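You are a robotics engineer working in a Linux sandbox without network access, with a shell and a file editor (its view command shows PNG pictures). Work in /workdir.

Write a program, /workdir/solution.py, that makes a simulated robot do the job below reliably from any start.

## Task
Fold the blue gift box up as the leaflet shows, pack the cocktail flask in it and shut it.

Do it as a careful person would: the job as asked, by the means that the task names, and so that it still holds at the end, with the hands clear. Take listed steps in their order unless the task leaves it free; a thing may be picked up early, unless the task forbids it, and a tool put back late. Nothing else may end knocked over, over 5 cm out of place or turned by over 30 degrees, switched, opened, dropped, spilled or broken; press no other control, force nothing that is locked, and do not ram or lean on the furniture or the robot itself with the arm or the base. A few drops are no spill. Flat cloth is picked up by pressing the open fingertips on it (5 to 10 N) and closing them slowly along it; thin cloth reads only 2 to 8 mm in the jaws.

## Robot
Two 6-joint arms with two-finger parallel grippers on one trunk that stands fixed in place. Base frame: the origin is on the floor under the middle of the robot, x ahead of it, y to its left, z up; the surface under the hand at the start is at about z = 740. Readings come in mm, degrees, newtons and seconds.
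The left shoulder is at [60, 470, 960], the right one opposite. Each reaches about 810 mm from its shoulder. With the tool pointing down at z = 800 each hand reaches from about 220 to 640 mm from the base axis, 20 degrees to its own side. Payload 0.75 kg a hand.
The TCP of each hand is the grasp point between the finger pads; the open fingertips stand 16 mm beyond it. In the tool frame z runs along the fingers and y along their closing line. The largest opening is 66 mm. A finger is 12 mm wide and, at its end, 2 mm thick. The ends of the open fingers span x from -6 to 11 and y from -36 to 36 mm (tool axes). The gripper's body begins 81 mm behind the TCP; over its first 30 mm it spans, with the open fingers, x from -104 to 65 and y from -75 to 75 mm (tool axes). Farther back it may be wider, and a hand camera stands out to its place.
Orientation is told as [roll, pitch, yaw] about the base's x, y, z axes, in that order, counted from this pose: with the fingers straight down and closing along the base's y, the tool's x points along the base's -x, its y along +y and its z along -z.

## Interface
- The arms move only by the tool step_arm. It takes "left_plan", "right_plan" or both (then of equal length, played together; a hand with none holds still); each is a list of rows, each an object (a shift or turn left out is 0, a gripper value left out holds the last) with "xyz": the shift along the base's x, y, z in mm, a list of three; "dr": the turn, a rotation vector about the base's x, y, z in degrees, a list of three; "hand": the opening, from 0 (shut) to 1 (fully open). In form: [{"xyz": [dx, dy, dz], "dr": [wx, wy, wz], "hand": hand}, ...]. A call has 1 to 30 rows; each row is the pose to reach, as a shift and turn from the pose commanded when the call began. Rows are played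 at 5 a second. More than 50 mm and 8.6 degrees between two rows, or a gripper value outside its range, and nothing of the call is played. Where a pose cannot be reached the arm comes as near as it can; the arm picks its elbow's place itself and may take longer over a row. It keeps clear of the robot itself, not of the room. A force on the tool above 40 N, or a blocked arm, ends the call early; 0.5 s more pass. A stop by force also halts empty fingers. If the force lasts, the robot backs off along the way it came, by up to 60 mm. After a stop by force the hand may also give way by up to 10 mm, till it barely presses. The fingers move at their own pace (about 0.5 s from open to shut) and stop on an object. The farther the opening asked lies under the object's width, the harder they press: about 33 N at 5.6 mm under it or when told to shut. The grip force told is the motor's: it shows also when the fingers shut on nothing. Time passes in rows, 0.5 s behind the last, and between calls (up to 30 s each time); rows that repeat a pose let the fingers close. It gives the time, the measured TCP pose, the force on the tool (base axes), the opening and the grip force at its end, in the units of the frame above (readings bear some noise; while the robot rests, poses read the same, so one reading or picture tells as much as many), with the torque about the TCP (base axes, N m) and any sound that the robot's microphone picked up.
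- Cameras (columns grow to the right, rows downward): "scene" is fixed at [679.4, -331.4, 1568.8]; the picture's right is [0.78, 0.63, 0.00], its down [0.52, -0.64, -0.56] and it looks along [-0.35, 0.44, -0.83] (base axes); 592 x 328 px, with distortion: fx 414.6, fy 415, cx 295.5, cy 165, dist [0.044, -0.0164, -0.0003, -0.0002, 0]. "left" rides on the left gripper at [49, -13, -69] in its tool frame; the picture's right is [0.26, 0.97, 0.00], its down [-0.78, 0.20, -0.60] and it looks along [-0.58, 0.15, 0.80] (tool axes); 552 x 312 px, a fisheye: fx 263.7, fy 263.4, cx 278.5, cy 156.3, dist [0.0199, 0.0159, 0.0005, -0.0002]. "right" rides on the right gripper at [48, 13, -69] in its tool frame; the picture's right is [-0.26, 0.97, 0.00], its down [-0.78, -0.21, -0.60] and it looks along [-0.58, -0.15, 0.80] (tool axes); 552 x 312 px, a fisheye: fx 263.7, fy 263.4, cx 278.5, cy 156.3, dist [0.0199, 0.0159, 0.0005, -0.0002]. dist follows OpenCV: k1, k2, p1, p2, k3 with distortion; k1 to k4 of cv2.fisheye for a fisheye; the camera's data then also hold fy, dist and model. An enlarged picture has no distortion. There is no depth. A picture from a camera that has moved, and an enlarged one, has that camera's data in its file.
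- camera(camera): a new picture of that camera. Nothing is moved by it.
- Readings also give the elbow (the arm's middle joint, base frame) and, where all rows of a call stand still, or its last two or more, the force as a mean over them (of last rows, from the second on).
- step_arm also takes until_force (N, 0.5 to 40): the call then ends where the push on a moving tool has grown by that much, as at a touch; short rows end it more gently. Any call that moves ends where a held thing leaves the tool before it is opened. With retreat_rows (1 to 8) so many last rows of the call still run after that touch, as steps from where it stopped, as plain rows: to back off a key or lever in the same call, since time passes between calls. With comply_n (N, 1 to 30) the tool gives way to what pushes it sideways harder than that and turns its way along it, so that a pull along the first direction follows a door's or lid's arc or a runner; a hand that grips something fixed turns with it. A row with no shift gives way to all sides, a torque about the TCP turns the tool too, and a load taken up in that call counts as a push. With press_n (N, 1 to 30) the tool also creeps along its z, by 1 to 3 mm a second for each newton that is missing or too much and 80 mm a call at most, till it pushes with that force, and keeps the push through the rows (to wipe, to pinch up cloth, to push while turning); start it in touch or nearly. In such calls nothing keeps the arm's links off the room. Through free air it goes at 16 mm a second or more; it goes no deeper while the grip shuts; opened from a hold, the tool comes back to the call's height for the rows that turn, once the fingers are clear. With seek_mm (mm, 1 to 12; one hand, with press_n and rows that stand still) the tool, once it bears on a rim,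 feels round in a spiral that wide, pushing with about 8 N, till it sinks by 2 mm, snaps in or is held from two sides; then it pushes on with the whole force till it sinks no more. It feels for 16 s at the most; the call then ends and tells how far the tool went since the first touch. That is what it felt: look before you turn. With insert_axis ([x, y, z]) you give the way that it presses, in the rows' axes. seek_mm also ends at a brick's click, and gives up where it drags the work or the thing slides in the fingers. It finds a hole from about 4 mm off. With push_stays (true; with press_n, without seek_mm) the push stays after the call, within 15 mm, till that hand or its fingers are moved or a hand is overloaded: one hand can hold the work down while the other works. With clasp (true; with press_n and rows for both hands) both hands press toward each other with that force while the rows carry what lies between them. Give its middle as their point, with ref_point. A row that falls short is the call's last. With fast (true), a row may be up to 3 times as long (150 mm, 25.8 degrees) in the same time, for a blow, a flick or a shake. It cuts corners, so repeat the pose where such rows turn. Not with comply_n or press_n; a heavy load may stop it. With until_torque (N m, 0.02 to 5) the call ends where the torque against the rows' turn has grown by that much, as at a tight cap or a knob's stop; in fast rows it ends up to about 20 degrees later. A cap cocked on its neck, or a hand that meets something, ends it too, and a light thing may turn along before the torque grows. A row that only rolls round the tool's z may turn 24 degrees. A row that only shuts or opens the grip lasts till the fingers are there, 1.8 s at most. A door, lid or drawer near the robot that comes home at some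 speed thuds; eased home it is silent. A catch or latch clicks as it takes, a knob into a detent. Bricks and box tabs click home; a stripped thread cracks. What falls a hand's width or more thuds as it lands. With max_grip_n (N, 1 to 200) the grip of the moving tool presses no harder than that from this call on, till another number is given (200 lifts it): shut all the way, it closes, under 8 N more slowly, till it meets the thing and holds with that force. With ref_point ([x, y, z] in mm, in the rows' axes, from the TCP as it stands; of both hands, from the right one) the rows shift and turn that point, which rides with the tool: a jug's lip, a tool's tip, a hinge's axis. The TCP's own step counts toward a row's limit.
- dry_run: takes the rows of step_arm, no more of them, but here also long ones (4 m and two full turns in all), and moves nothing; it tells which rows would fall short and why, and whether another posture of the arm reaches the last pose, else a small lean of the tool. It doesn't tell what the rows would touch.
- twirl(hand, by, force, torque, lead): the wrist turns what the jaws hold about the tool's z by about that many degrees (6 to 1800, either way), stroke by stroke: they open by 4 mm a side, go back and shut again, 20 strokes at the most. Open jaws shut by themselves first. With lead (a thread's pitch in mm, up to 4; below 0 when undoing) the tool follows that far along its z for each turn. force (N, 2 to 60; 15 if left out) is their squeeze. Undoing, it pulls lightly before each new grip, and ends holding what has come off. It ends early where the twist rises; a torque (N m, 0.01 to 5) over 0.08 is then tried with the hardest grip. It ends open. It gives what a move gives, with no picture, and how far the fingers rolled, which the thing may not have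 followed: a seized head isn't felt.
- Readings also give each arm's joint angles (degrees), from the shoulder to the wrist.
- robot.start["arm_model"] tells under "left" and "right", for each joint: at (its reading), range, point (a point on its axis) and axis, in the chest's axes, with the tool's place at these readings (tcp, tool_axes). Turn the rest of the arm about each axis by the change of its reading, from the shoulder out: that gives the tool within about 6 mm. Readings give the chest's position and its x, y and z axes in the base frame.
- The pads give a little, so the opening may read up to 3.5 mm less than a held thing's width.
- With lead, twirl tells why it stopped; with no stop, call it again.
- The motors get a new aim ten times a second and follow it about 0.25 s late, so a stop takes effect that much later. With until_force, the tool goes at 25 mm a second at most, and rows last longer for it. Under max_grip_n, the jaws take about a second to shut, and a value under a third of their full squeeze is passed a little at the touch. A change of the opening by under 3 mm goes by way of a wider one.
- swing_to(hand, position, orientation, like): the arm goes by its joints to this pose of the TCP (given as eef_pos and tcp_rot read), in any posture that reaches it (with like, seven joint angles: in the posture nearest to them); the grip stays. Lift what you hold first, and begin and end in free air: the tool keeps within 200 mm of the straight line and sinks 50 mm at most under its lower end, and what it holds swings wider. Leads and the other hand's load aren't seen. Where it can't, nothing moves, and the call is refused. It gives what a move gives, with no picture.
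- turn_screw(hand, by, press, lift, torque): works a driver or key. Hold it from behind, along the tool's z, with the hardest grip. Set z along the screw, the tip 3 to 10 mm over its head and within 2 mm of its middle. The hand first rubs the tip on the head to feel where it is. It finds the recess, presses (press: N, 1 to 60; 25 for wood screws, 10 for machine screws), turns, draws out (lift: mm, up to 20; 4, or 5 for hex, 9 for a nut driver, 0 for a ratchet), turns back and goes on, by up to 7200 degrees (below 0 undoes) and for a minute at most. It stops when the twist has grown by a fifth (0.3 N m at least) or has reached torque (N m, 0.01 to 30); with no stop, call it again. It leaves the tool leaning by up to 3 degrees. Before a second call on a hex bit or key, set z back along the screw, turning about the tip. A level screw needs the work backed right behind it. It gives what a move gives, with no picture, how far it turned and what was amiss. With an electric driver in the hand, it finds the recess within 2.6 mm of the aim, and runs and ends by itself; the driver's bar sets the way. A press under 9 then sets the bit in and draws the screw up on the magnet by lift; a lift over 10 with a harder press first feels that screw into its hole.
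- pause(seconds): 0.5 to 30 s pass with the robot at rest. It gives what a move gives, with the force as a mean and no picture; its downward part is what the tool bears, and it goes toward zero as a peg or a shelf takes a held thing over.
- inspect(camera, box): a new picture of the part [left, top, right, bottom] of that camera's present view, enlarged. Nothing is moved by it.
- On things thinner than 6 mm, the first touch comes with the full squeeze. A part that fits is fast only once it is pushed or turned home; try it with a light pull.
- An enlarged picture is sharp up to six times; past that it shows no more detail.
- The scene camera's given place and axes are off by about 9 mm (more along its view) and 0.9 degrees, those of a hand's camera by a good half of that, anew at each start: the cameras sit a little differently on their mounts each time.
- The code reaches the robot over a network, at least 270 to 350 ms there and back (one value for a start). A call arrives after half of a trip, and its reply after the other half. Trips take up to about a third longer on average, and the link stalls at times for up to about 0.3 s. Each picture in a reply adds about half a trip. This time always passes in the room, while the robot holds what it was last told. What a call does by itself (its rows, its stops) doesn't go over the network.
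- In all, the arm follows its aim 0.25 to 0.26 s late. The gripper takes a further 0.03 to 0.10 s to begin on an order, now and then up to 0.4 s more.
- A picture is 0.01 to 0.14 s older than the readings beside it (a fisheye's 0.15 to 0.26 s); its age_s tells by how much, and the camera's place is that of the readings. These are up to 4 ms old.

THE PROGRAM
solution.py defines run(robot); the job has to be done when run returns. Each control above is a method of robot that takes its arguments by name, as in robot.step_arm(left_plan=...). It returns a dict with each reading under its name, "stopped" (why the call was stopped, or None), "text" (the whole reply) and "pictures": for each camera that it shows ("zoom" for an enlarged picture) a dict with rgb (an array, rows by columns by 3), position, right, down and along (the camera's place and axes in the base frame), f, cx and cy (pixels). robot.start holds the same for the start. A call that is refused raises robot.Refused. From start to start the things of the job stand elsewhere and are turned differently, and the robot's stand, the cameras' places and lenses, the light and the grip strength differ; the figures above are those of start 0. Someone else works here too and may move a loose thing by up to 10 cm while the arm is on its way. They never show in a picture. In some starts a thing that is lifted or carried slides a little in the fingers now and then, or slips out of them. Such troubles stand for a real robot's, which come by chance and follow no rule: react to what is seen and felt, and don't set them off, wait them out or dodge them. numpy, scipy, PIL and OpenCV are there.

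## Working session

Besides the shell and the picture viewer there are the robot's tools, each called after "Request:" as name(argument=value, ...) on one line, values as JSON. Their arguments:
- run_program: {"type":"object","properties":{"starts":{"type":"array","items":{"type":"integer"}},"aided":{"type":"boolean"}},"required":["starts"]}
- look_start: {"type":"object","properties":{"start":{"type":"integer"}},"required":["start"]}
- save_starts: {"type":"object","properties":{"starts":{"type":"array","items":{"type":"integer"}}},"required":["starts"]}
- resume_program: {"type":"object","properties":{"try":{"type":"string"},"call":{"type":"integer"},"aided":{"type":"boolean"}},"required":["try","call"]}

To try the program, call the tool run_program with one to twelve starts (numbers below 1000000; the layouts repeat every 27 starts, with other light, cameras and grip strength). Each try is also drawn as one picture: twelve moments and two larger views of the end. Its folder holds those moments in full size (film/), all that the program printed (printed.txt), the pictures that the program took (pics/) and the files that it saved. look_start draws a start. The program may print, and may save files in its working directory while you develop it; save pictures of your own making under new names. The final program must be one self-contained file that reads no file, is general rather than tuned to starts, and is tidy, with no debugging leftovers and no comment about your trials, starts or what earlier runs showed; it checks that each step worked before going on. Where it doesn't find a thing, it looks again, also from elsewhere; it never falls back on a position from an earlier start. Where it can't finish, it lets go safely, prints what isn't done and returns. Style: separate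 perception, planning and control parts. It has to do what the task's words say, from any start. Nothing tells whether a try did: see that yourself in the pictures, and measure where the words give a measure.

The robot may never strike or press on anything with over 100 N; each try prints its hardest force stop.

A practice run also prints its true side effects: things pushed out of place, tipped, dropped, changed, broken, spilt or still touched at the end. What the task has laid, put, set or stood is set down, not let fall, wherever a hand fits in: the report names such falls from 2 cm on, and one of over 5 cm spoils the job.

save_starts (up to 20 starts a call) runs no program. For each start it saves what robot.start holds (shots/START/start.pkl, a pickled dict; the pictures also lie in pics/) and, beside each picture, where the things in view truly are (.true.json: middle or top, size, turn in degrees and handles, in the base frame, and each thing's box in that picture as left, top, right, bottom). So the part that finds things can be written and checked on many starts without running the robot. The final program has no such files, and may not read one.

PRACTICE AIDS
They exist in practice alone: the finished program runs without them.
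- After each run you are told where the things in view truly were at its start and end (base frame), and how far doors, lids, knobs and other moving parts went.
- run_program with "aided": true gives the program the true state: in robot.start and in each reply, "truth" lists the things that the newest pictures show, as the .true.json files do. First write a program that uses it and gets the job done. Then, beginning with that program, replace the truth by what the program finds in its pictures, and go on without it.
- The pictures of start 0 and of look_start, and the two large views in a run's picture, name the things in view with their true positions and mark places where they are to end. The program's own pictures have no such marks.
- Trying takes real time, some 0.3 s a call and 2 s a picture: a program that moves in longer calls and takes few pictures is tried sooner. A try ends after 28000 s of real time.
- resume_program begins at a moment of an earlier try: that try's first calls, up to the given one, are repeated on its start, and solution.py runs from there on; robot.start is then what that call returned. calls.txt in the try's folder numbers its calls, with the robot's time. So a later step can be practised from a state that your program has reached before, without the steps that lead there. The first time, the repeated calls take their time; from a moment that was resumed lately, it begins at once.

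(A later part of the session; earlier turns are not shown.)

```bash
cd /workdir && cat devtools.py && cat dev.py && cat solution.py && wc -l src/*.py
```

```text
import os,time,traceback,io,copy
L,R='left','right'
def tangles(r): return {t['name'][14:]:t['now'] for t in r.get('truth',[]) if 'now' in t}
def tthing(r,n):
    for t in r.get('truth',[]):
        if t['name']==n: return t
MID={'base':(0,0),'back wall':(77,0),'front wall':(-76.8,0),'lid':(152.3,0),'tuck flap':(224.3,0)}
for _n,_s in SIDE.items():
    for _k,_v in{'back ear':(75.6,107.15),'front ear':(-75.7,107.15),'inner wall':(0,170.9),'lid wing':(153.4,95.25),'outer wall':(0,114.05),'wall top':(0,142.9)}.items(): MID[_n+' '+_k]=(_v[0],_s*_v[1])
class TRUE: angles={};frame=None;tilt=0;flask=None;last={};out=None
def absorb(r):
    TRUE.angles.update(tangles(r));t=tthing(r,'blue gift box');f=tthing(r,'cocktail flask')
    if f: TRUE.flask=f
    if not t: return
    TRUE.frame=Frame(*t['centre'][:2],wrap(t['yaw']+90));TRUE.tilt=t['tilt']
    T={t['name'][14:] or 'base':t['centre'] for t in r['truth'] if t['name'].startswith('blue') and 'centre' in t}
    b0=Box(Frame(0,0,0),TRUE.angles);ks=[k for k in T if k in MID]
    if len(ks)<4 or TRUE.tilt>2: return
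    a=np.array([b0.place(k,(*MID[k],1.5))[:2] for k in ks]);b=np.array([T[k][:2] for k in ks],float)
    th=np.angle(((b-b.mean(0))@[1,1j]*np.conj((a-a.mean(0))@[1,1j])).sum())
    TRUE.frame=Frame(*(b.mean(0)-rot_z(th)[:2,:2]@a.mean(0)),np.degrees(th))
def tbox(): return Box(TRUE.frame,TRUE.angles)
def abbr(k): return ''.join(w[0] for w in k.split())
_take=Rig.take
def _dtake(g,r):
    absorb(r);g.t=r.get('t',getattr(g,'t',0));g.ncalls=getattr(g,'ncalls',-1)+1;return _take(g,r)
Rig.take=_dtake
def say(*a):
    if TRUE.out is None: TRUE.out=open('log.txt','a')
    print(*a,file=TRUE.out,flush=True)
def _note(j,t,h=None):
    g=j.rig;r=g.reply;F=TRUE.frame or j.box.frame;s=''
    if h: A=g.arms[h];s='%s %s e%s %.1f F%s g%.1f'%(h[0],F.local(A.tip).round(),F.local(A.tip)-F.local(A.goal[0]),np.linalg.norm(turn_of(A.pose[1]@A.goal[1].T)),(A.force@F.axes).round(),A.gap);s+=' Q%s'%np.degrees(A.q-A.q_goal).round() if np.abs(A.q-A.q_goal).max()>.1 else ''
    now={abbr(k):round(v) for k,v in TRUE.angles.items()};ch=[]
    if TRUE.frame: now.update(x=round(F.origin[0]),y=round(F.origin[1]),h=round(F.heading),t=TRUE.tilt)
        if abs(v-TRUE.last.get(k,0))>1: ch.append('%s=%d'%(k,v));TRUE.last[k]=v
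    say('%d %s'%(g.ncalls,t),s,*ch,r.get('stopped') or '',*[l for l in r['text'].split('\n') if 'sound' in l or 'heard' in l or 'short' in l])
Worker.note=_note
_Shot=Shot.__init__
def _shot(s,camera,picture,arm=None):
    _Shot(s,camera,picture,arm);s.raw=dict(camera=camera,lens=s.view.lens,png=cv2.imencode('.png',picture['rgb'])[1],position=s.position,axes=s.axes,q=getattr(s,'q',None));s.view.raw=s.raw
Shot.__init__=_shot
def unraw(d):
    s=Shot(d['camera'],{**d['lens'],'rgb':cv2.imdecode(d['png'],1)});s.position,s.axes,s.q=d['position'],d['axes'],d['q'];s.view.rgb=cv2.imdecode(d['png'],1);return s
def pack(b): return b.frame.params(),dict(b.angles)
def unpack(p): return Box(Frame(*p[0]),p[1])
def diff(a,b,names=()):
    d=a.frame.params()-b.frame.params();d[2]=wrap(d[2]);return '%s '%d+' '.join('%s%+.0f'%(abbr(k),a.angles[k]-b.angles[k]) for k in PANELS if k in names or abs(a.angles[k]-b.angles[k])>12)
MODE=dict(truth=False,pin=True)
_views=Eyes.views
def _dviews(e,*a,**k):
    e.last=_views(e,*a,**k);return e.last
Eyes.views=_dviews
_find=Worker.find_box
def _dfind(j,guess,spread,doubts):
    t=time.process_time();mock=type(j.rig.robot).__name__=='Mock'
    if mock: return guess
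    box=_find(j,guess,spread,doubts);T=tbox() if TRUE.frame else box
    pickle.dump(dict(shots=[v.raw for v in j.eyes.last],mounts=j.eyes.mounts.numbers,guess=pack(guess),spread=spread,doubts=doubts,true=pack(T),found=pack(box),tilt=TRUE.tilt,arms={h:(a.q+a.offset,a.gap) for h,a in j.arms.items()}),open('look_%03d.pkl'%j.rig.ncalls,'wb'))
    j.note('LOOK %s %s %.1fs'%(''.join(v.raw['camera'][0] for v in j.eyes.last),diff(box,T,doubts) if TRUE.frame else (box.frame.params(),{abbr(k):round(box.angles[k]) for k in doubts}),time.process_time()-t))
    return T if MODE['truth'] else box
Worker.find_box=_dfind
def _dcal(shots,box):
    pickle.dump(dict(shots=[s.raw for s in shots],box=pack(box),true=TRUE.frame and pack(tbox())),open('cal.pkl','wb'))
    r=calibrate(shots,box)
    if TRUE.frame: say('free cal',diff(r[1],tbox()),r[2],r[0].numbers)
    return calibrate(shots,tbox(),(.1,.1,.05)) if MODE['pin'] and TRUE.frame else r
Job.calibrate=staticmethod(_dcal)
_ff=Job.find_flask
def _dff(j):
    if type(j.rig.robot).__name__=='Mock': return j.world.flask
    f=_ff(j);pickle.dump(dict(shots=[v.raw for v in j.eyes.last],mounts=j.eyes.mounts.numbers,true=TRUE.flask),open('flask_%03d.pkl'%j.rig.ncalls,'wb'))
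    if TRUE.flask: d=f.params()-(*TRUE.flask['centre'][:2],TRUE.flask['yaw']);d[2]=wrap(d[2]);j.note('FLASK %s err %s'%(f.params(),d))
    return f
Job.find_flask=_dff
def state(j):
    return dict(arms={h:dict(vars(a)) for h,a in j.arms.items()},box=pack(j.box),held=j.held,places={k:p.params() for k,p in j.places.items()},mounts=j.eyes.mounts.numbers,first={k:s.raw for k,s in j.eyes.first.items()},
        world=(j.world.outline,j.world.leaflet.params(),j.world.flask and j.world.flask.params()),true=dict(TRUE.angles),n=j.rig.ncalls)
def checkpoint(name):
    f=getattr(Job,name)
    def g(j,*a):
        tag='_'.join([name,*[str(x) for x in a if isinstance(x,str)]])
        if j.box: pickle.dump(state(j),open('ck_%03d_%s.pkl'%(j.rig.ncalls,tag),'wb'))
        say('== %s call %d t=%.0f'%(tag,j.rig.ncalls,j.rig.t));TRUE.stage=tag;return f(j,*a)
    setattr(Job,name,g)
for _n in 'survey clear_table raise_wall prepare_side raise_flap lock_sides pack_flask fold_wings shut_lid'.split(): checkpoint(_n)
def resume(robot,run,call):
    d=pickle.load(open(glob.glob('/workdir/runs/%s*/ck_%03d_*.pkl'%(run,call))[0],'rb'));j=Job.__new__(Job);TRUE.angles.update(d['true'])
    j.rig=Rig(robot);j.rig.ncalls=d['n'];j.arms,j.move=j.rig.arms,j.rig.move;j.eyes=Eyes.__new__(Eyes);j.eyes.rig=j.rig;j.eyes.mounts=Mounts(d['mounts']);j.eyes.first={k:unraw(v) for k,v in d['first'].items()}
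    for h,a in j.arms.items(): vars(a).update(d['arms'][h])
    j.box,j.held,j.places=unpack(d['box']),d['held'],{k:Frame(*p) for k,p in d['places'].items()};w=d['world'];j.world=World(w[0],Frame(*w[1]),None if w[2] is None else Frame(*w[2]));return j
def attempt(f):
    t=time.time()
    try: f();r='DONE'
    except Exception as e: say(traceback.format_exc());r='%s: %s'%(type(e).__name__,e)
    say('END',r);print(getattr(TRUE,'stage',''),r,'%.0f s real'%(time.time()-t))
def why(hand,plan,box,other=None,bend=1,lim=6,skip=()):
    q=None;gap=0
    for name,ways in plan:
        for w in ways if isinstance(ways,list) else []:
            q=posture(hand,w.tip,w.axes,bend) if q is None else inverse(hand,w.tip,w.axes,q)
            if q is None: print(name,'unreachable');continue
            gap=gap if w.gap is None else w.gap;sh=Shape(hand,q,gap);d={abbr(k):sh.distance((lambda p:p[p[:,2]>748])(box.points([k]))) for k in PANELS if not any(u in k for u in skip)}
            d['rob']=sh.distance_to_robot()-10;d['j']=joint_room(q)+3;d['tab']=sh.points[(sh.points-sh.tip)@sh.axes[:,2]<-31][:,2].min()-743
            if other: d['arm']=sh.distance_to_arm(other)
            if min(d.values())<lim: print('  ',name,{k:round(v) for k,v in d.items() if v<lim},np.degrees(q).round() if d['j']<lim else '')
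import sys,pickle,glob
for _f in sorted(glob.glob('/workdir/src/*.py')): exec(compile(open(_f).read(),_f,'exec'))
np.set_printoptions(suppress=True,precision=1,linewidth=200)
exec(compile(open('/workdir/devtools.py').read(),'/workdir/devtools.py','exec'))
exec(open('/workdir/dev.py').read())
def run(robot):
    attempt(lambda:Job(robot).do())
   177 src/a_geom.py
   171 src/b_things.py
   426 src/c_sight.py
   169 src/d1_space.py
   360 src/d2_plans.py
   310 src/d3_tasks.py
   248 src/e_ctrl.py
   544 src/f_job.py
  2405 total
```

```bash
cd /workdir && cat src/f_job.py
```

```text
# ----------------------------------------------------------------------------
# The job
# ----------------------------------------------------------------------------
STILL, TOUCHED, PUSHED = (3.0, 3.0, 1.2), (6.0, 6.0, 3.0), (14.0, 14.0, 8.0)
LOST, ANYWHERE = (60.0, 60.0, 22.0), (110.0, 110.0, 90.0)
SLIDE_MISSES = ((7, 0, 0), (-7, 0, 0), (0, 0, 3), (0, 0, -3))
PINCH_SLANTS = (2.7, 3.3, 2.4, 3.8, 2.9, 2.0, 3.1)
ROCKS = ((6, 0), (14, 10), (14, -6), (18, 0), (20, 10), (20, -8), (24, 0), (24, 12), (26, 0))


class Worker:
    """What the hands and eyes can do, and what they know of the things."""

    def __init__(self, robot):
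        self.rig = Rig(robot)
        self.eyes = Eyes(self.rig)
        self.arms, self.move = self.rig.arms, self.rig.move
        self.box = self.world = self.held = None
        self.places = {}

    def things(self):
        return np.vstack([self.box.points(), self.world.points])

    def around(self, hand):
        return np.vstack([self.world.points, self.arms[OTHER[hand]].shape.points])

    def go(self, hand, way, bend=1):
        self.rig.travel(hand, way, self.things(), bend, max_grip_n=200)

    def watch(self, hand, distance=400.0, azimuth=100.0):
        """Take the hand out of the way, to where its camera sees the box."""
        way = watch_way(hand, self.box.frame(0, 0, 45), np.vstack([self.box.points(), self.around(hand)]), distance, azimuth)
        if np.linalg.norm(way.tip - self.arms[hand].tip) > 25:
            self.go(hand, way)

    def look(self, spread=TOUCHED, loose=None):
        """Find the box anew. `loose` gives the creases that may have changed: (expected angle or None, doubt)."""
        standing = [name for name in ("front wall", "back wall") if self.box.angles[name] > 30]
        loose = {**dict.fromkeys(standing + ["lid"] * bool(standing), (None, 2.5)), **(loose or {})}
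        guess = self.box.changed({name: angle for name, (angle, _) in loose.items() if angle is not None})
        doubts = {name: doubt for name, (_, doubt) in loose.items()}
        self.box = self.find_box(guess, spread, doubts)

    def find_box(self, guess, spread, doubts):
        """Look where the box should be, then farther round, and at last also from elsewhere."""
        found = []
        for reach in (spread, LOST, ANYWHERE, ANYWHERE):
            if len(found) == 3:
                for hand in HANDS:
                    if self.idle(hand):
                        self.watch(hand, 500, 130)
            found.append(locate_box(self.eyes.views(guess.points(), 30 + 2 * reach[0]), guess, reach, doubts))
            box, agreeing = max(found, key=lambda pair: pair[1])
            self.note("agreeing %.2f" % found[-1][1]) if found[-1][1] < 0.7 else None
            if agreeing > 0.66 - 0.06 * len(found):
                return box
        raise Trouble("the box was not found")

    def idle(self, hand):
        return self.arms[hand].load is None and self.arms[hand].shape.distance(self.things()) > 15

    def approach(self, task):
        """Bring the hand to the start of a task, see that the box is still there, and return the option chosen."""
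        for _ in range(3):
            option, room = task.best(self.box, self.around(task.hand), 5.0)
            self.note("%s room %.0f" % (option, room))
            if room < -20:
                raise Trouble("the %s hand has no room for its work" % task.hand)
            self.go(task.hand, task.plan(self.box, option)[0][1][0], task.bend)
            before = self.box.points()
            if not self.held:
                self.look(STILL)
            if np.abs(self.box.points() - before).max() < 12:
                return option
        raise Trouble("the box does not stay in its place")

    def run(self, hand, steps):
        for name, ways in steps:
            for _ in range(3):
                if isinstance(ways, list):
                    done, ways = self.move({hand: ways}, step=12, free=[hand] * (name == "near")), ways[-1:]
                else:
                    done = self.rig.grip(hand, ways)
                self.note(name, hand)
                if "(%s hand): the force" % hand in str(self.rig.reply["stopped"]):
                    raise Trouble("the %s hand met something" % hand)
                if done or not self.rig.reply["stopped"]:
                    break

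    def prepare(self, task):
        """Approach a task; its steps, from where the hand then is."""
        option = self.approach(task)
        return task.plan(self.box, option)[bool(self.held):]

    def perform(self, task):
        self.run(task.hand, self.prepare(task))

    def back_off(self, hand, distance=60.0):
        tip, axes = self.arms[hand].goal
        self.move({hand: [Way(tip), Way(tip + 6 * UP), Way(tip + 6 * UP - distance * axes[:, 2])]})

    def attach(self, hand):
        """From now on the box goes where this hand goes."""
        self.held = hand, *self.arms[hand].pose

    def holding(self, frame=None, lift=0.0, **more):
        """The holding hand's pose with the box in this frame."""
        (_, tip, axes), now = self.held, self.box.frame
        frame = frame or now
        return Way(frame(now.local(tip)) + lift * UP, frame.axes @ now.axes.T @ axes, **more)

    def turned_hold(self, point, rotation, **more):
        """The holding hand's pose, turned about a point of the box's frame."""
        (_, tip, axes), frame = self.held, self.box.frame
        turned = turn(frame.dir(rotation))
        return Way(frame(point) + turned @ (tip - frame(point)), turned @ axes, **more)

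    def tilt_front_wall(self, angle):
        way = self.turned_hold(PANELS["front wall"].hinge, (0, angle - self.box.angles["front wall"], 0), push=-14 * UP, rows=3)
        self.held, self.box = (self.held[0], way.tip, way.axes), self.box.changed({"front wall": angle})
        self.move({self.held[0]: way})

    def carry_box(self, target):
        hand, there = self.held[0], self.holding(target, rows=2)
        self.move({hand: [self.holding(lift=3), self.holding(target, lift=3)]}, step=15, swivel=4)
        self.move({hand: there})
        self.held, self.box = (hand, there.tip, there.axes), self.box.changed(frame=target)
        self.move({hand: self.holding(push=-20 * UP, rest=True, rows=3)})
        self.note("carried", hand)

    def let_go(self, gap=34.0):
        hand, self.held = self.held[0], None
        self.move({hand: Way(*self.arms[hand].pose, push=-2 * UP, rest=True, rows=2)})
        self.rig.grip(hand, gap, 2)
        self.back_off(hand, 70)


class Job(Worker):
    def do(self):
        self.survey()
        self.clear_table()
        for wall in ("back", "front"):
            self.raise_wall(wall)
        for hand in HANDS:
            self.prepare_side(hand)
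        self.lock_sides()
        self.pack_flask()
        self.fold_wings()
        self.shut_lid()

    # -- finding everything --------------------------------------------------
    def survey(self):
        """Find the things roughly, then calibrate arms and cameras on the flat blank and find them well."""
        views = [shot.view for shot in self.eyes.first.values()]
        self.box = search_blank(views)
        self.find_world(views)
        for _ in range(3):
            for hand in HANDS:
                self.watch(hand, 520)
            shots = [self.eyes.shot(camera) for camera in CAMERAS]
            self.box = search_blank([shot.view for shot in shots] + views)
            for hand in HANDS:
                for way in survey_ways(hand, self.box.frame(50, 0, 0), self.world.fixed, self.arms[OTHER[hand]].shape):
                    self.go(hand, way)
                    shots.append(self.eyes.shot(hand))
                self.watch(hand, 520)
            shots.append(self.eyes.zoom(self.box.points(), 70))
            mounts, box, agreeing = self.calibrate(shots, search_blank([shot.view for shot in shots]))
            self.note("calibrated %.2f %s" % (agreeing, mounts.numbers))
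            if agreeing > 0.55:
                self.eyes.mounts, self.box = mounts, box
                for hand, arm in self.arms.items():
                    arm.calibrate(mounts.builds[hand])
                return self.find_world([mounts.view(shot) for shot in shots])
        raise Trouble("the flat box was not found")

    calibrate = staticmethod(calibrate)

    def find_world(self, views):
        leaflet, shown = search_leaflet(views[:3] + views[3::3])
        flask, seen = search_flask(views)
        standing = np.vstack([self.box.points(["base"]), flask_points(flask)[:45 * (seen > 0.5)]])
        self.world = World(table_outline(views, standing), leaflet, flask if seen > 0.5 else None)
        self.note("leaflet %s %.2f flask %s %.2f" % (leaflet.params(), shown, flask.params(), seen))

    def find_flask(self):
        """Look for the flask where it was, then all over the table, also from other sides."""
        for attempt in range(4):
            near = self.world.flask if attempt == 0 else None
            if attempt > 1:
                for hand in HANDS:
                    self.go(hand, watch_way(hand, vec(480, -50, TABLE_Z), np.vstack([self.box.points(), self.around(hand)]),
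                                            450, 50 * attempt))
            area = MAP_CELLS[::20, ::20].reshape(-1, 3) + TABLE_Z * UP
            views = self.eyes.views(flask_points(near) if near else area, 110)
            flask, seen = search_flask(views, near and near.origin)
            if seen > 0.6:
                self.world = self.world.with_flask(flask)
                return flask
        raise Trouble("the flask was not found")

    # -- the flask -----------------------------------------------------------
    def clear_table(self):
        """Choose where the box will lie for each part of the job, and take the flask out of the way."""
        empty = self.world.with_flask(None)
        self.places = {name: stage.find_place(empty, SLIDE_MISSES * ("wall" in name)) for name, stage in STAGES.items()}
        self.note("places %s" % [place.params() for place in self.places.values()])
        boxes = [Box(place, STAGES[name].work[0][0]) for name, place in self.places.items()]
        boxes += [box.changed(frame=frame) for box, stage in ((self.box, "back wall"), (boxes[0].changed(BACK_UP), "front wall"))
                  for frame in slide_path(box, self.places[stage], empty)]
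        self.park_flask(boxes)

    def park_flask(self, boxes):
        """See that the flask lies clear of these boxes, where the right hand can take it to pack it."""
        tray, ground, margin = Box(self.places["lid"], TRAY), ground_of(boxes), 42.0
        for attempt in range(10):
            flask, world = self.find_flask(), self.world
            packable = packing_grip(flask, tray, np.vstack([world.fixed, tray.raised()]))[1] >= 0
            if packable and flask_margin(flask, ground) > margin - 9:
                return
            things = np.vstack([world.fixed, self.box.raised()])
            hand, (grip, room) = "right", flask_grip("right", flask, things)
            if room >= 2 - attempt:
                place = find_parking(grip, ground, margin, tray, world)
                if place is None:
                    margin -= 12
                    continue
            else:
                hand, (grip, room) = "left", flask_grip("left", flask, things)
                place = room >= 2 - attempt and find_relay(grip, world)
            if not place:
                (hand, *option), room = nudge_move(flask, things)
                if room >= -3:
                    self.run(hand, self.reach_for_flask(hand, lambda flask: nudge_plan(flask, hand, *option)))
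            elif self.pick_flask(hand, grip):
                self.put_flask(hand, put_plan(place, *grip), place)
            self.watch(hand, 520)
        raise Trouble("the flask could not be brought to a good place")

    def reach_for_flask(self, hand, maker):
        """Go to the start of the plan that maker(flask) gives; that plan after a close look, or none if the flask has moved."""
        before = self.world.flask
        self.go(hand, maker(before)[0][1][0])
        flask = self.find_flask()
        self.note("flask at %s" % flask.params())
        return maker(flask) if np.abs(flask_points(flask) - flask_points(before)).max() < 20 else []

    def pick_flask(self, hand, grip):
        arm, plan = self.arms[hand], self.reach_for_flask(hand, lambda flask: pick_plan(flask, *grip))
        self.run(hand, plan)
        if plan and self.has_flask(hand):
            tip, axes = plan[2][1][0].tip, plan[2][1][0].axes
            arm.load = (flask_points(self.world.flask) - 12 * UP - tip) @ axes
            self.world = self.world.with_flask(None)
            return True
        self.rig.grip(hand, MAX_GAP)
        return False

    def has_flask(self, hand):
        return abs(self.arms[hand].gap - FLASK_SIZE[1]) < 5

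    def put_flask(self, hand, plan, place=None):
        try:
            self.go(hand, plan[0][1][0])
        except Trouble:
            if self.has_flask(hand):
                raise
        kept = self.has_flask(hand)
        self.run(hand, plan[1:] if kept else [("free", MAX_GAP)])
        self.arms[hand].load, self.world = None, self.world.with_flask(place if kept else None)
        return kept

    def pack_flask(self):
        for _ in range(4):
            self.look(STILL)
            self.park_flask([self.box])
            (lean, flip), _ = packing_grip(self.world.flask, self.box, np.vstack([self.world.fixed, self.box.raised()]))
            if self.pick_flask("right", (lean, 0, 0, flip)):
                self.put_flask("right", pack_plan(self.box, lean, flip))
            self.watch("right")
            self.look()
            if self.flask_is_packed():
                return
        raise Trouble("the flask is not in the box")

    def flask_is_packed(self):
        self.watch("right", 300, 160)
        flask, seen = search_flask(self.eyes.views(self.box.points(["base"]), 60), self.box.frame.origin, CARD)
        corners = self.box.frame.local(flask_points(flask))
        self.note("packed %s %.2f" % (np.abs(corners).max(0), seen))
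        self.watch("right")
        return seen > 0.4 and np.all(np.abs(corners[:, :2]) < (56, 86))

    # -- front and back wall -------------------------------------------------
    def raise_wall(self, wall):
        name, ear = wall + " wall", "left %s ear" % wall
        for slant in PINCH_SLANTS:
            self.place_box(name)
            if self.box.angles[ear] < 12 and self.box.angles[name] < 12:
                lifted = self.pinch_ear(wall, slant)
                self.watch("left", 300)
                self.look(TOUCHED, {ear: (22 * lifted, 6)})
                if self.box.angles[ear] < 12:
                    continue
            self.fold_wall(wall)
            self.watch("left")
            self.box = self.box.changed({name: 78})
            self.look(PUSHED, {name: (78, 20), ear: (-20, 20), "right %s ear" % wall: (0, 15)})
            if self.box.angles[name] > 66:
                return
        raise Trouble("the %s did not stay up" % name)

    def place_box(self, name):
        """Slide the box until it lies well for this stage."""
        stage, target = STAGES[name], self.places[name]
        for attempt in range(7):
            if stage.room(self.box.frame, self.world) >= stage.room(target, self.world) - 1 - attempt:
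                return
            path = slide_path(self.box, target, self.world)
            hand, option, count = slide_move(self.box, path, self.world)
            if hand is None:
                break
            self.watch(OTHER[hand], 520)
            self.slide(hand, option, path[:count])
            self.watch(hand)
            self.look(PUSHED)
        raise Trouble("the box could not be slid to a good place")

    def slide(self, hand, option, path):
        """Press two fingertips on the card and take the box along."""
        self.perform(Task(hand, press_plan, [option], enough=0))
        if np.abs(self.box.frame.params() - path[0].params()).max() < 15:
            ways = [press_plan(self.box.changed(frame=frame), hand, *option)[-1][1][0] for frame in path[1:]]
            height = self.arms[hand].tip[2]
            self.move({hand: [Way(vec(*way.tip[:2], height), way.axes, push=-14 * UP) for way in ways]}, step=15)
            self.note("dragged", hand)
            tip, axes = self.arms[hand].goal
            self.rig.insist(hand, vec(*tip[:2], self.arms[hand].tip[2]), axes, push=-12 * UP, most=14)
            self.move({hand: Way(*self.arms[hand].pose, push=-3 * UP, rest=True, rows=3)})
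            self.box = self.box.changed(frame=path[-1])
            self.note("slid to %s" % path[-1].params(), hand)
        self.back_off(hand)

    def pinch_ear(self, wall, slant, force=23.0):
        """Press one finger before the ear's crease, close the other on its edge and tilt the hand."""
        arm, steps = self.arms["left"], self.prepare(pinch_task(wall))
        pinch = Pinch(self.box, "left", wall)
        way, inner = pinch.way, pinch.inner
        self.run("left", steps[:-1])
        self.move({"left": [way(slant + 0.3, inner, 4), way(slant, inner, 3, rest=True),
                            way(slant, inner, 3, force=force, rest=True, rows=3)]}, step=4)
        self.note("down", "left")
        self.move({"left": way(slant, inner + 1, 3, 63, force, gap=40, rest=True, rows=5)}, max_grip_n=9)
        inner = pinch.along(arm)
        self.note("shut %.1f" % inner, "left")
        for lean in (3, 18, 28, 40, pinch.tilt):
            self.move({"left": way(-lean, inner, 3.5, arm.gap - 0.5, force * (1 - lean / 150))}, swivel=2.5)
            self.note("tilt %d" % lean, "left")
            if arm.gap < 41:
                break
        span = arm.gap
        self.move({"left": [way(-lean, inner, 5, span, gap=span + 3.5, rows=2), way(-lean, inner, 14, span, gap=MAX_GAP),
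                            way(-lean / 2, inner, 70, span)]}, max_grip_n=200)
        return lean >= 40

    def fold_wall(self, wall):
        """The right hand holds the base down while the left raises the wall by its ear."""
        self.perform(hold_task(wall))
        self.rig.bear("right", 18)
        self.attach("right")
        self.approach(wall_task(wall))
        steps = wall_plan(self.box, "left", wall)
        self.run("left", steps[1:5])
        gripped = self.arms["left"].gap > 0.8
        if gripped:
            self.move({"left": steps[5][1]})
            self.box = self.box.changed({wall + " wall": 72})
        self.held = None
        self.back_off("right", 110)
        self.watch("right")
        if gripped:
            self.move({"left": steps[6][1]})
            self.note("over", "left")
            self.rig.call("pause", seconds=15)
            self.move({"left": steps[7][1]})
            self.move({"left": steps[8][1]})
        else:
            self.rig.grip("left", 45)
            self.run("left", steps[:1])

    # -- ears and side walls -------------------------------------------------
    def prepare_side(self, hand):
        """With the other hand on the front wall, fold this side's ears in and raise its flap."""
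        self.take_front_wall(OTHER[hand], self.places[hand + " flap"])
        for wall in ("front", "back"):
            self.fold_ear(hand, wall)
        self.raise_flap(hand)
        if hand == "left":
            self.let_go()
            self.watch("right")
            self.look(TOUCHED, {"front wall": (None, 5), "back wall": (None, 4)})

    def take_front_wall(self, hand, target):
        """Grip the front wall from above and carry the box to the target."""
        there, holding = self.box.changed(frame=target), front_hold_task(hand)
        task = front_grip_task(hand)
        task.options = sorted(task.options, key=lambda option: -min(holding.room(there, self.world.points, option, 4),
                                                                    task.room(self.box, self.world.points, option, 4)))[:1]
        self.perform(task)
        self.expect_grip(hand, 0.8, "the front wall")
        self.attach(hand)
        self.tilt_front_wall(76)
        self.carry_box(target)
        self.look(TOUCHED, {"back wall": (None, 5), **{"%s %s ear" % (OTHER[hand], wall): (None, 8) for wall in ("front", "back")}})

    def expect_grip(self, hand, least, what):
        if self.arms[hand].gap < least:
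            raise Trouble("the %s hand missed %s" % (hand, what))

    def fold_ear(self, hand, wall):
        name = "%s %s ear" % (hand, wall)
        for _ in range(3):
            self.perform(ear_task(hand, wall))
            self.watch(hand, 280)
            self.look(TOUCHED, {name: (78, 15), "back wall": (None, 6)})
            if self.box.angles[name] > 66:
                return
        raise Trouble("the %s did not stay in" % name)

    def raise_flap(self, hand):
        """Tip the box so that a finger gets under the side flap, raise the flap and crease it over the ears."""
        holder, names, left = self.held[0], flap_of(hand), hand == "left"
        for _ in range(3):
            steps = self.prepare(side_task(hand, SideFlap.raising))
            tipped = self.turned_hold(vec(0, -194 if left else 90, 0), (7 if left else -10, 0, 0), rows=3)
            self.move({holder: [self.holding(rows=2), tipped]})
            self.note("tipped", holder)
            self.run(hand, steps[:2])
            self.move({holder: [self.holding(rows=4), self.holding(push=-18 * UP, rows=2)], hand: steps[2][1]})
            self.run(hand, steps[3:])
            self.box = self.box.changed(flap_angles(hand, 48, 34, 15))
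            self.watch(hand, 330, 125)
            self.look(TOUCHED, {names[0]: (48, 15), names[1]: (34, 8), names[2]: (15, 8), "back wall": (None, 6)})
            if self.box.angles[names[0]] > 30:
                return
        raise Trouble("the %s side did not stay up" % hand)

    def lock_sides(self):
        """Roll both inner walls in until their tabs click; the other hand holds the box meanwhile."""
        steps = self.prepare(side_task("right", SideFlap.rolling))
        self.run("right", steps[:1])
        self.tilt_front_wall(93)
        self.let_go()
        self.box = self.box.changed({"front wall": 84})
        self.perform(draw_task("left"))
        self.box = self.box.changed({"back wall": 91})
        self.attach("left")
        self.roll_side("right", steps[1:])
        self.let_go()
        self.box = self.box.changed({"back wall": 87, "front wall": 87})
        self.watch("left")
        self.attach("right")
        self.look(TOUCHED, {"back wall": (87, 3), "lid": (None, 4)})
        self.carry_box(self.places["left roll"])
        self.look(TOUCHED, {name: (None, 5) for name in flap_of("left")[:2]})
        self.roll_side("left", self.prepare(side_task("left", SideFlap.rolling)))
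        self.let_go(24)
        self.watch("right")
        self.attach("left")
        self.look(TOUCHED, {"back wall": (87, 3), "lid": (None, 4)})
        self.carry_box(self.places["lid"])
        self.let_go(24)
        self.watch("left")
        self.look(TOUCHED, {"back wall": (87, 3), "lid": (None, 4)})

    def roll_side(self, hand, steps):
        """Curl the raised flap over the ears, squeeze it and rock it downward until the tab clicks into its slot."""
        frame, clicks = self.box.frame, self.rig.clicks
        self.run(hand, steps + [("shut", 0)])
        tip, axes = frame(frame.local(self.arms[hand].tip)[0], SIDE[hand] * 85, 16), steps[-1][1][-1].axes
        for force, lean in ROCKS:
            if self.rig.clicks > clicks:
                break
            self.move({hand: Way(tip, turn(frame.dir(SIDE[hand] * lean, 0, 0)) @ axes, push=-force * UP, rows=3)})
            self.note("rock %d %d" % (force, lean), hand)
        self.move({hand: Way(tip, axes, push=-12 * UP, rest=True, rows=2)})
        if self.rig.clicks == clicks:
            raise Trouble("the tab of the %s wall did not click" % hand)
        self.box = self.box.changed(flap_angles(hand, 90, 85, 95, 90, 90))

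    # -- the lid -------------------------------------------------------------
    def fold_wings(self):
        for hand in HANDS[::-1]:
            name = hand + " lid wing"
            self.perform(side_grip_task(OTHER[hand]))
            self.expect_grip(OTHER[hand], 5, "the side wall")
            self.attach(OTHER[hand])
            self.carry_box(self.places["lid"])
            self.look(TOUCHED, {"back wall": (None, 3), "lid": (None, 4)})
            for _ in range(3):
                self.fold_wing(hand)
                self.box = self.box.changed({name: 94})
                self.watch(hand, 330, 140)
                self.look(TOUCHED, {name: (94, 12), "back wall": (86, 4), "lid": (None, 4)})
                if self.box.angles[name] > 84:
                    break
            else:
                raise Trouble("the %s did not stay in" % name)
            self.let_go(30)
            self.watch(OTHER[hand])
            self.look()

    def fold_wing(self, hand):
        """Push a wing of the lid round, harder where the hand falls behind, and squeeze it flat."""
        arm, force = self.arms[hand], 2.0
        option = self.approach(wing_task(hand))
        wing = Wing(self.box, hand, *option)
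        steps = wing.plan()
        self.run(hand, steps[1:2])
        for angle in wing.SWEEP:
            way, normal = wing.on(angle, force), wing.normal(angle)
            self.run(hand, [("wing", [way])])
            force = np.clip(force + 0.8 * (way.tip - arm.tip) @ normal * arm.stiffness(normal), 2.0, 6.0)
        self.run(hand, steps[3:])

    def shut_lid(self):
        self.perform(tuck_task("left"))
        self.box = self.box.changed({"lid": 13, "tuck flap": 53})
        self.watch("left")
        self.look(PUSHED, {"tuck flap": (53, 10), "back wall": (89, 3), "lid": (13, 8)})
        self.perform(lid_task("left"))
        self.box = self.box.changed({"lid": 88, "tuck flap": 90})
        self.watch("left")
        self.look(PUSHED, {"lid": (85, 15), "back wall": (90, 2)})
        if self.box.angles["lid"] + self.box.angles["back wall"] < 174:
            raise Trouble("the lid did not stay shut")


def run(robot):
    job = Job(robot)
    try:
        job.do()
    except (Trouble, robot.Refused) as trouble:
        print("Not done:", trouble)
```

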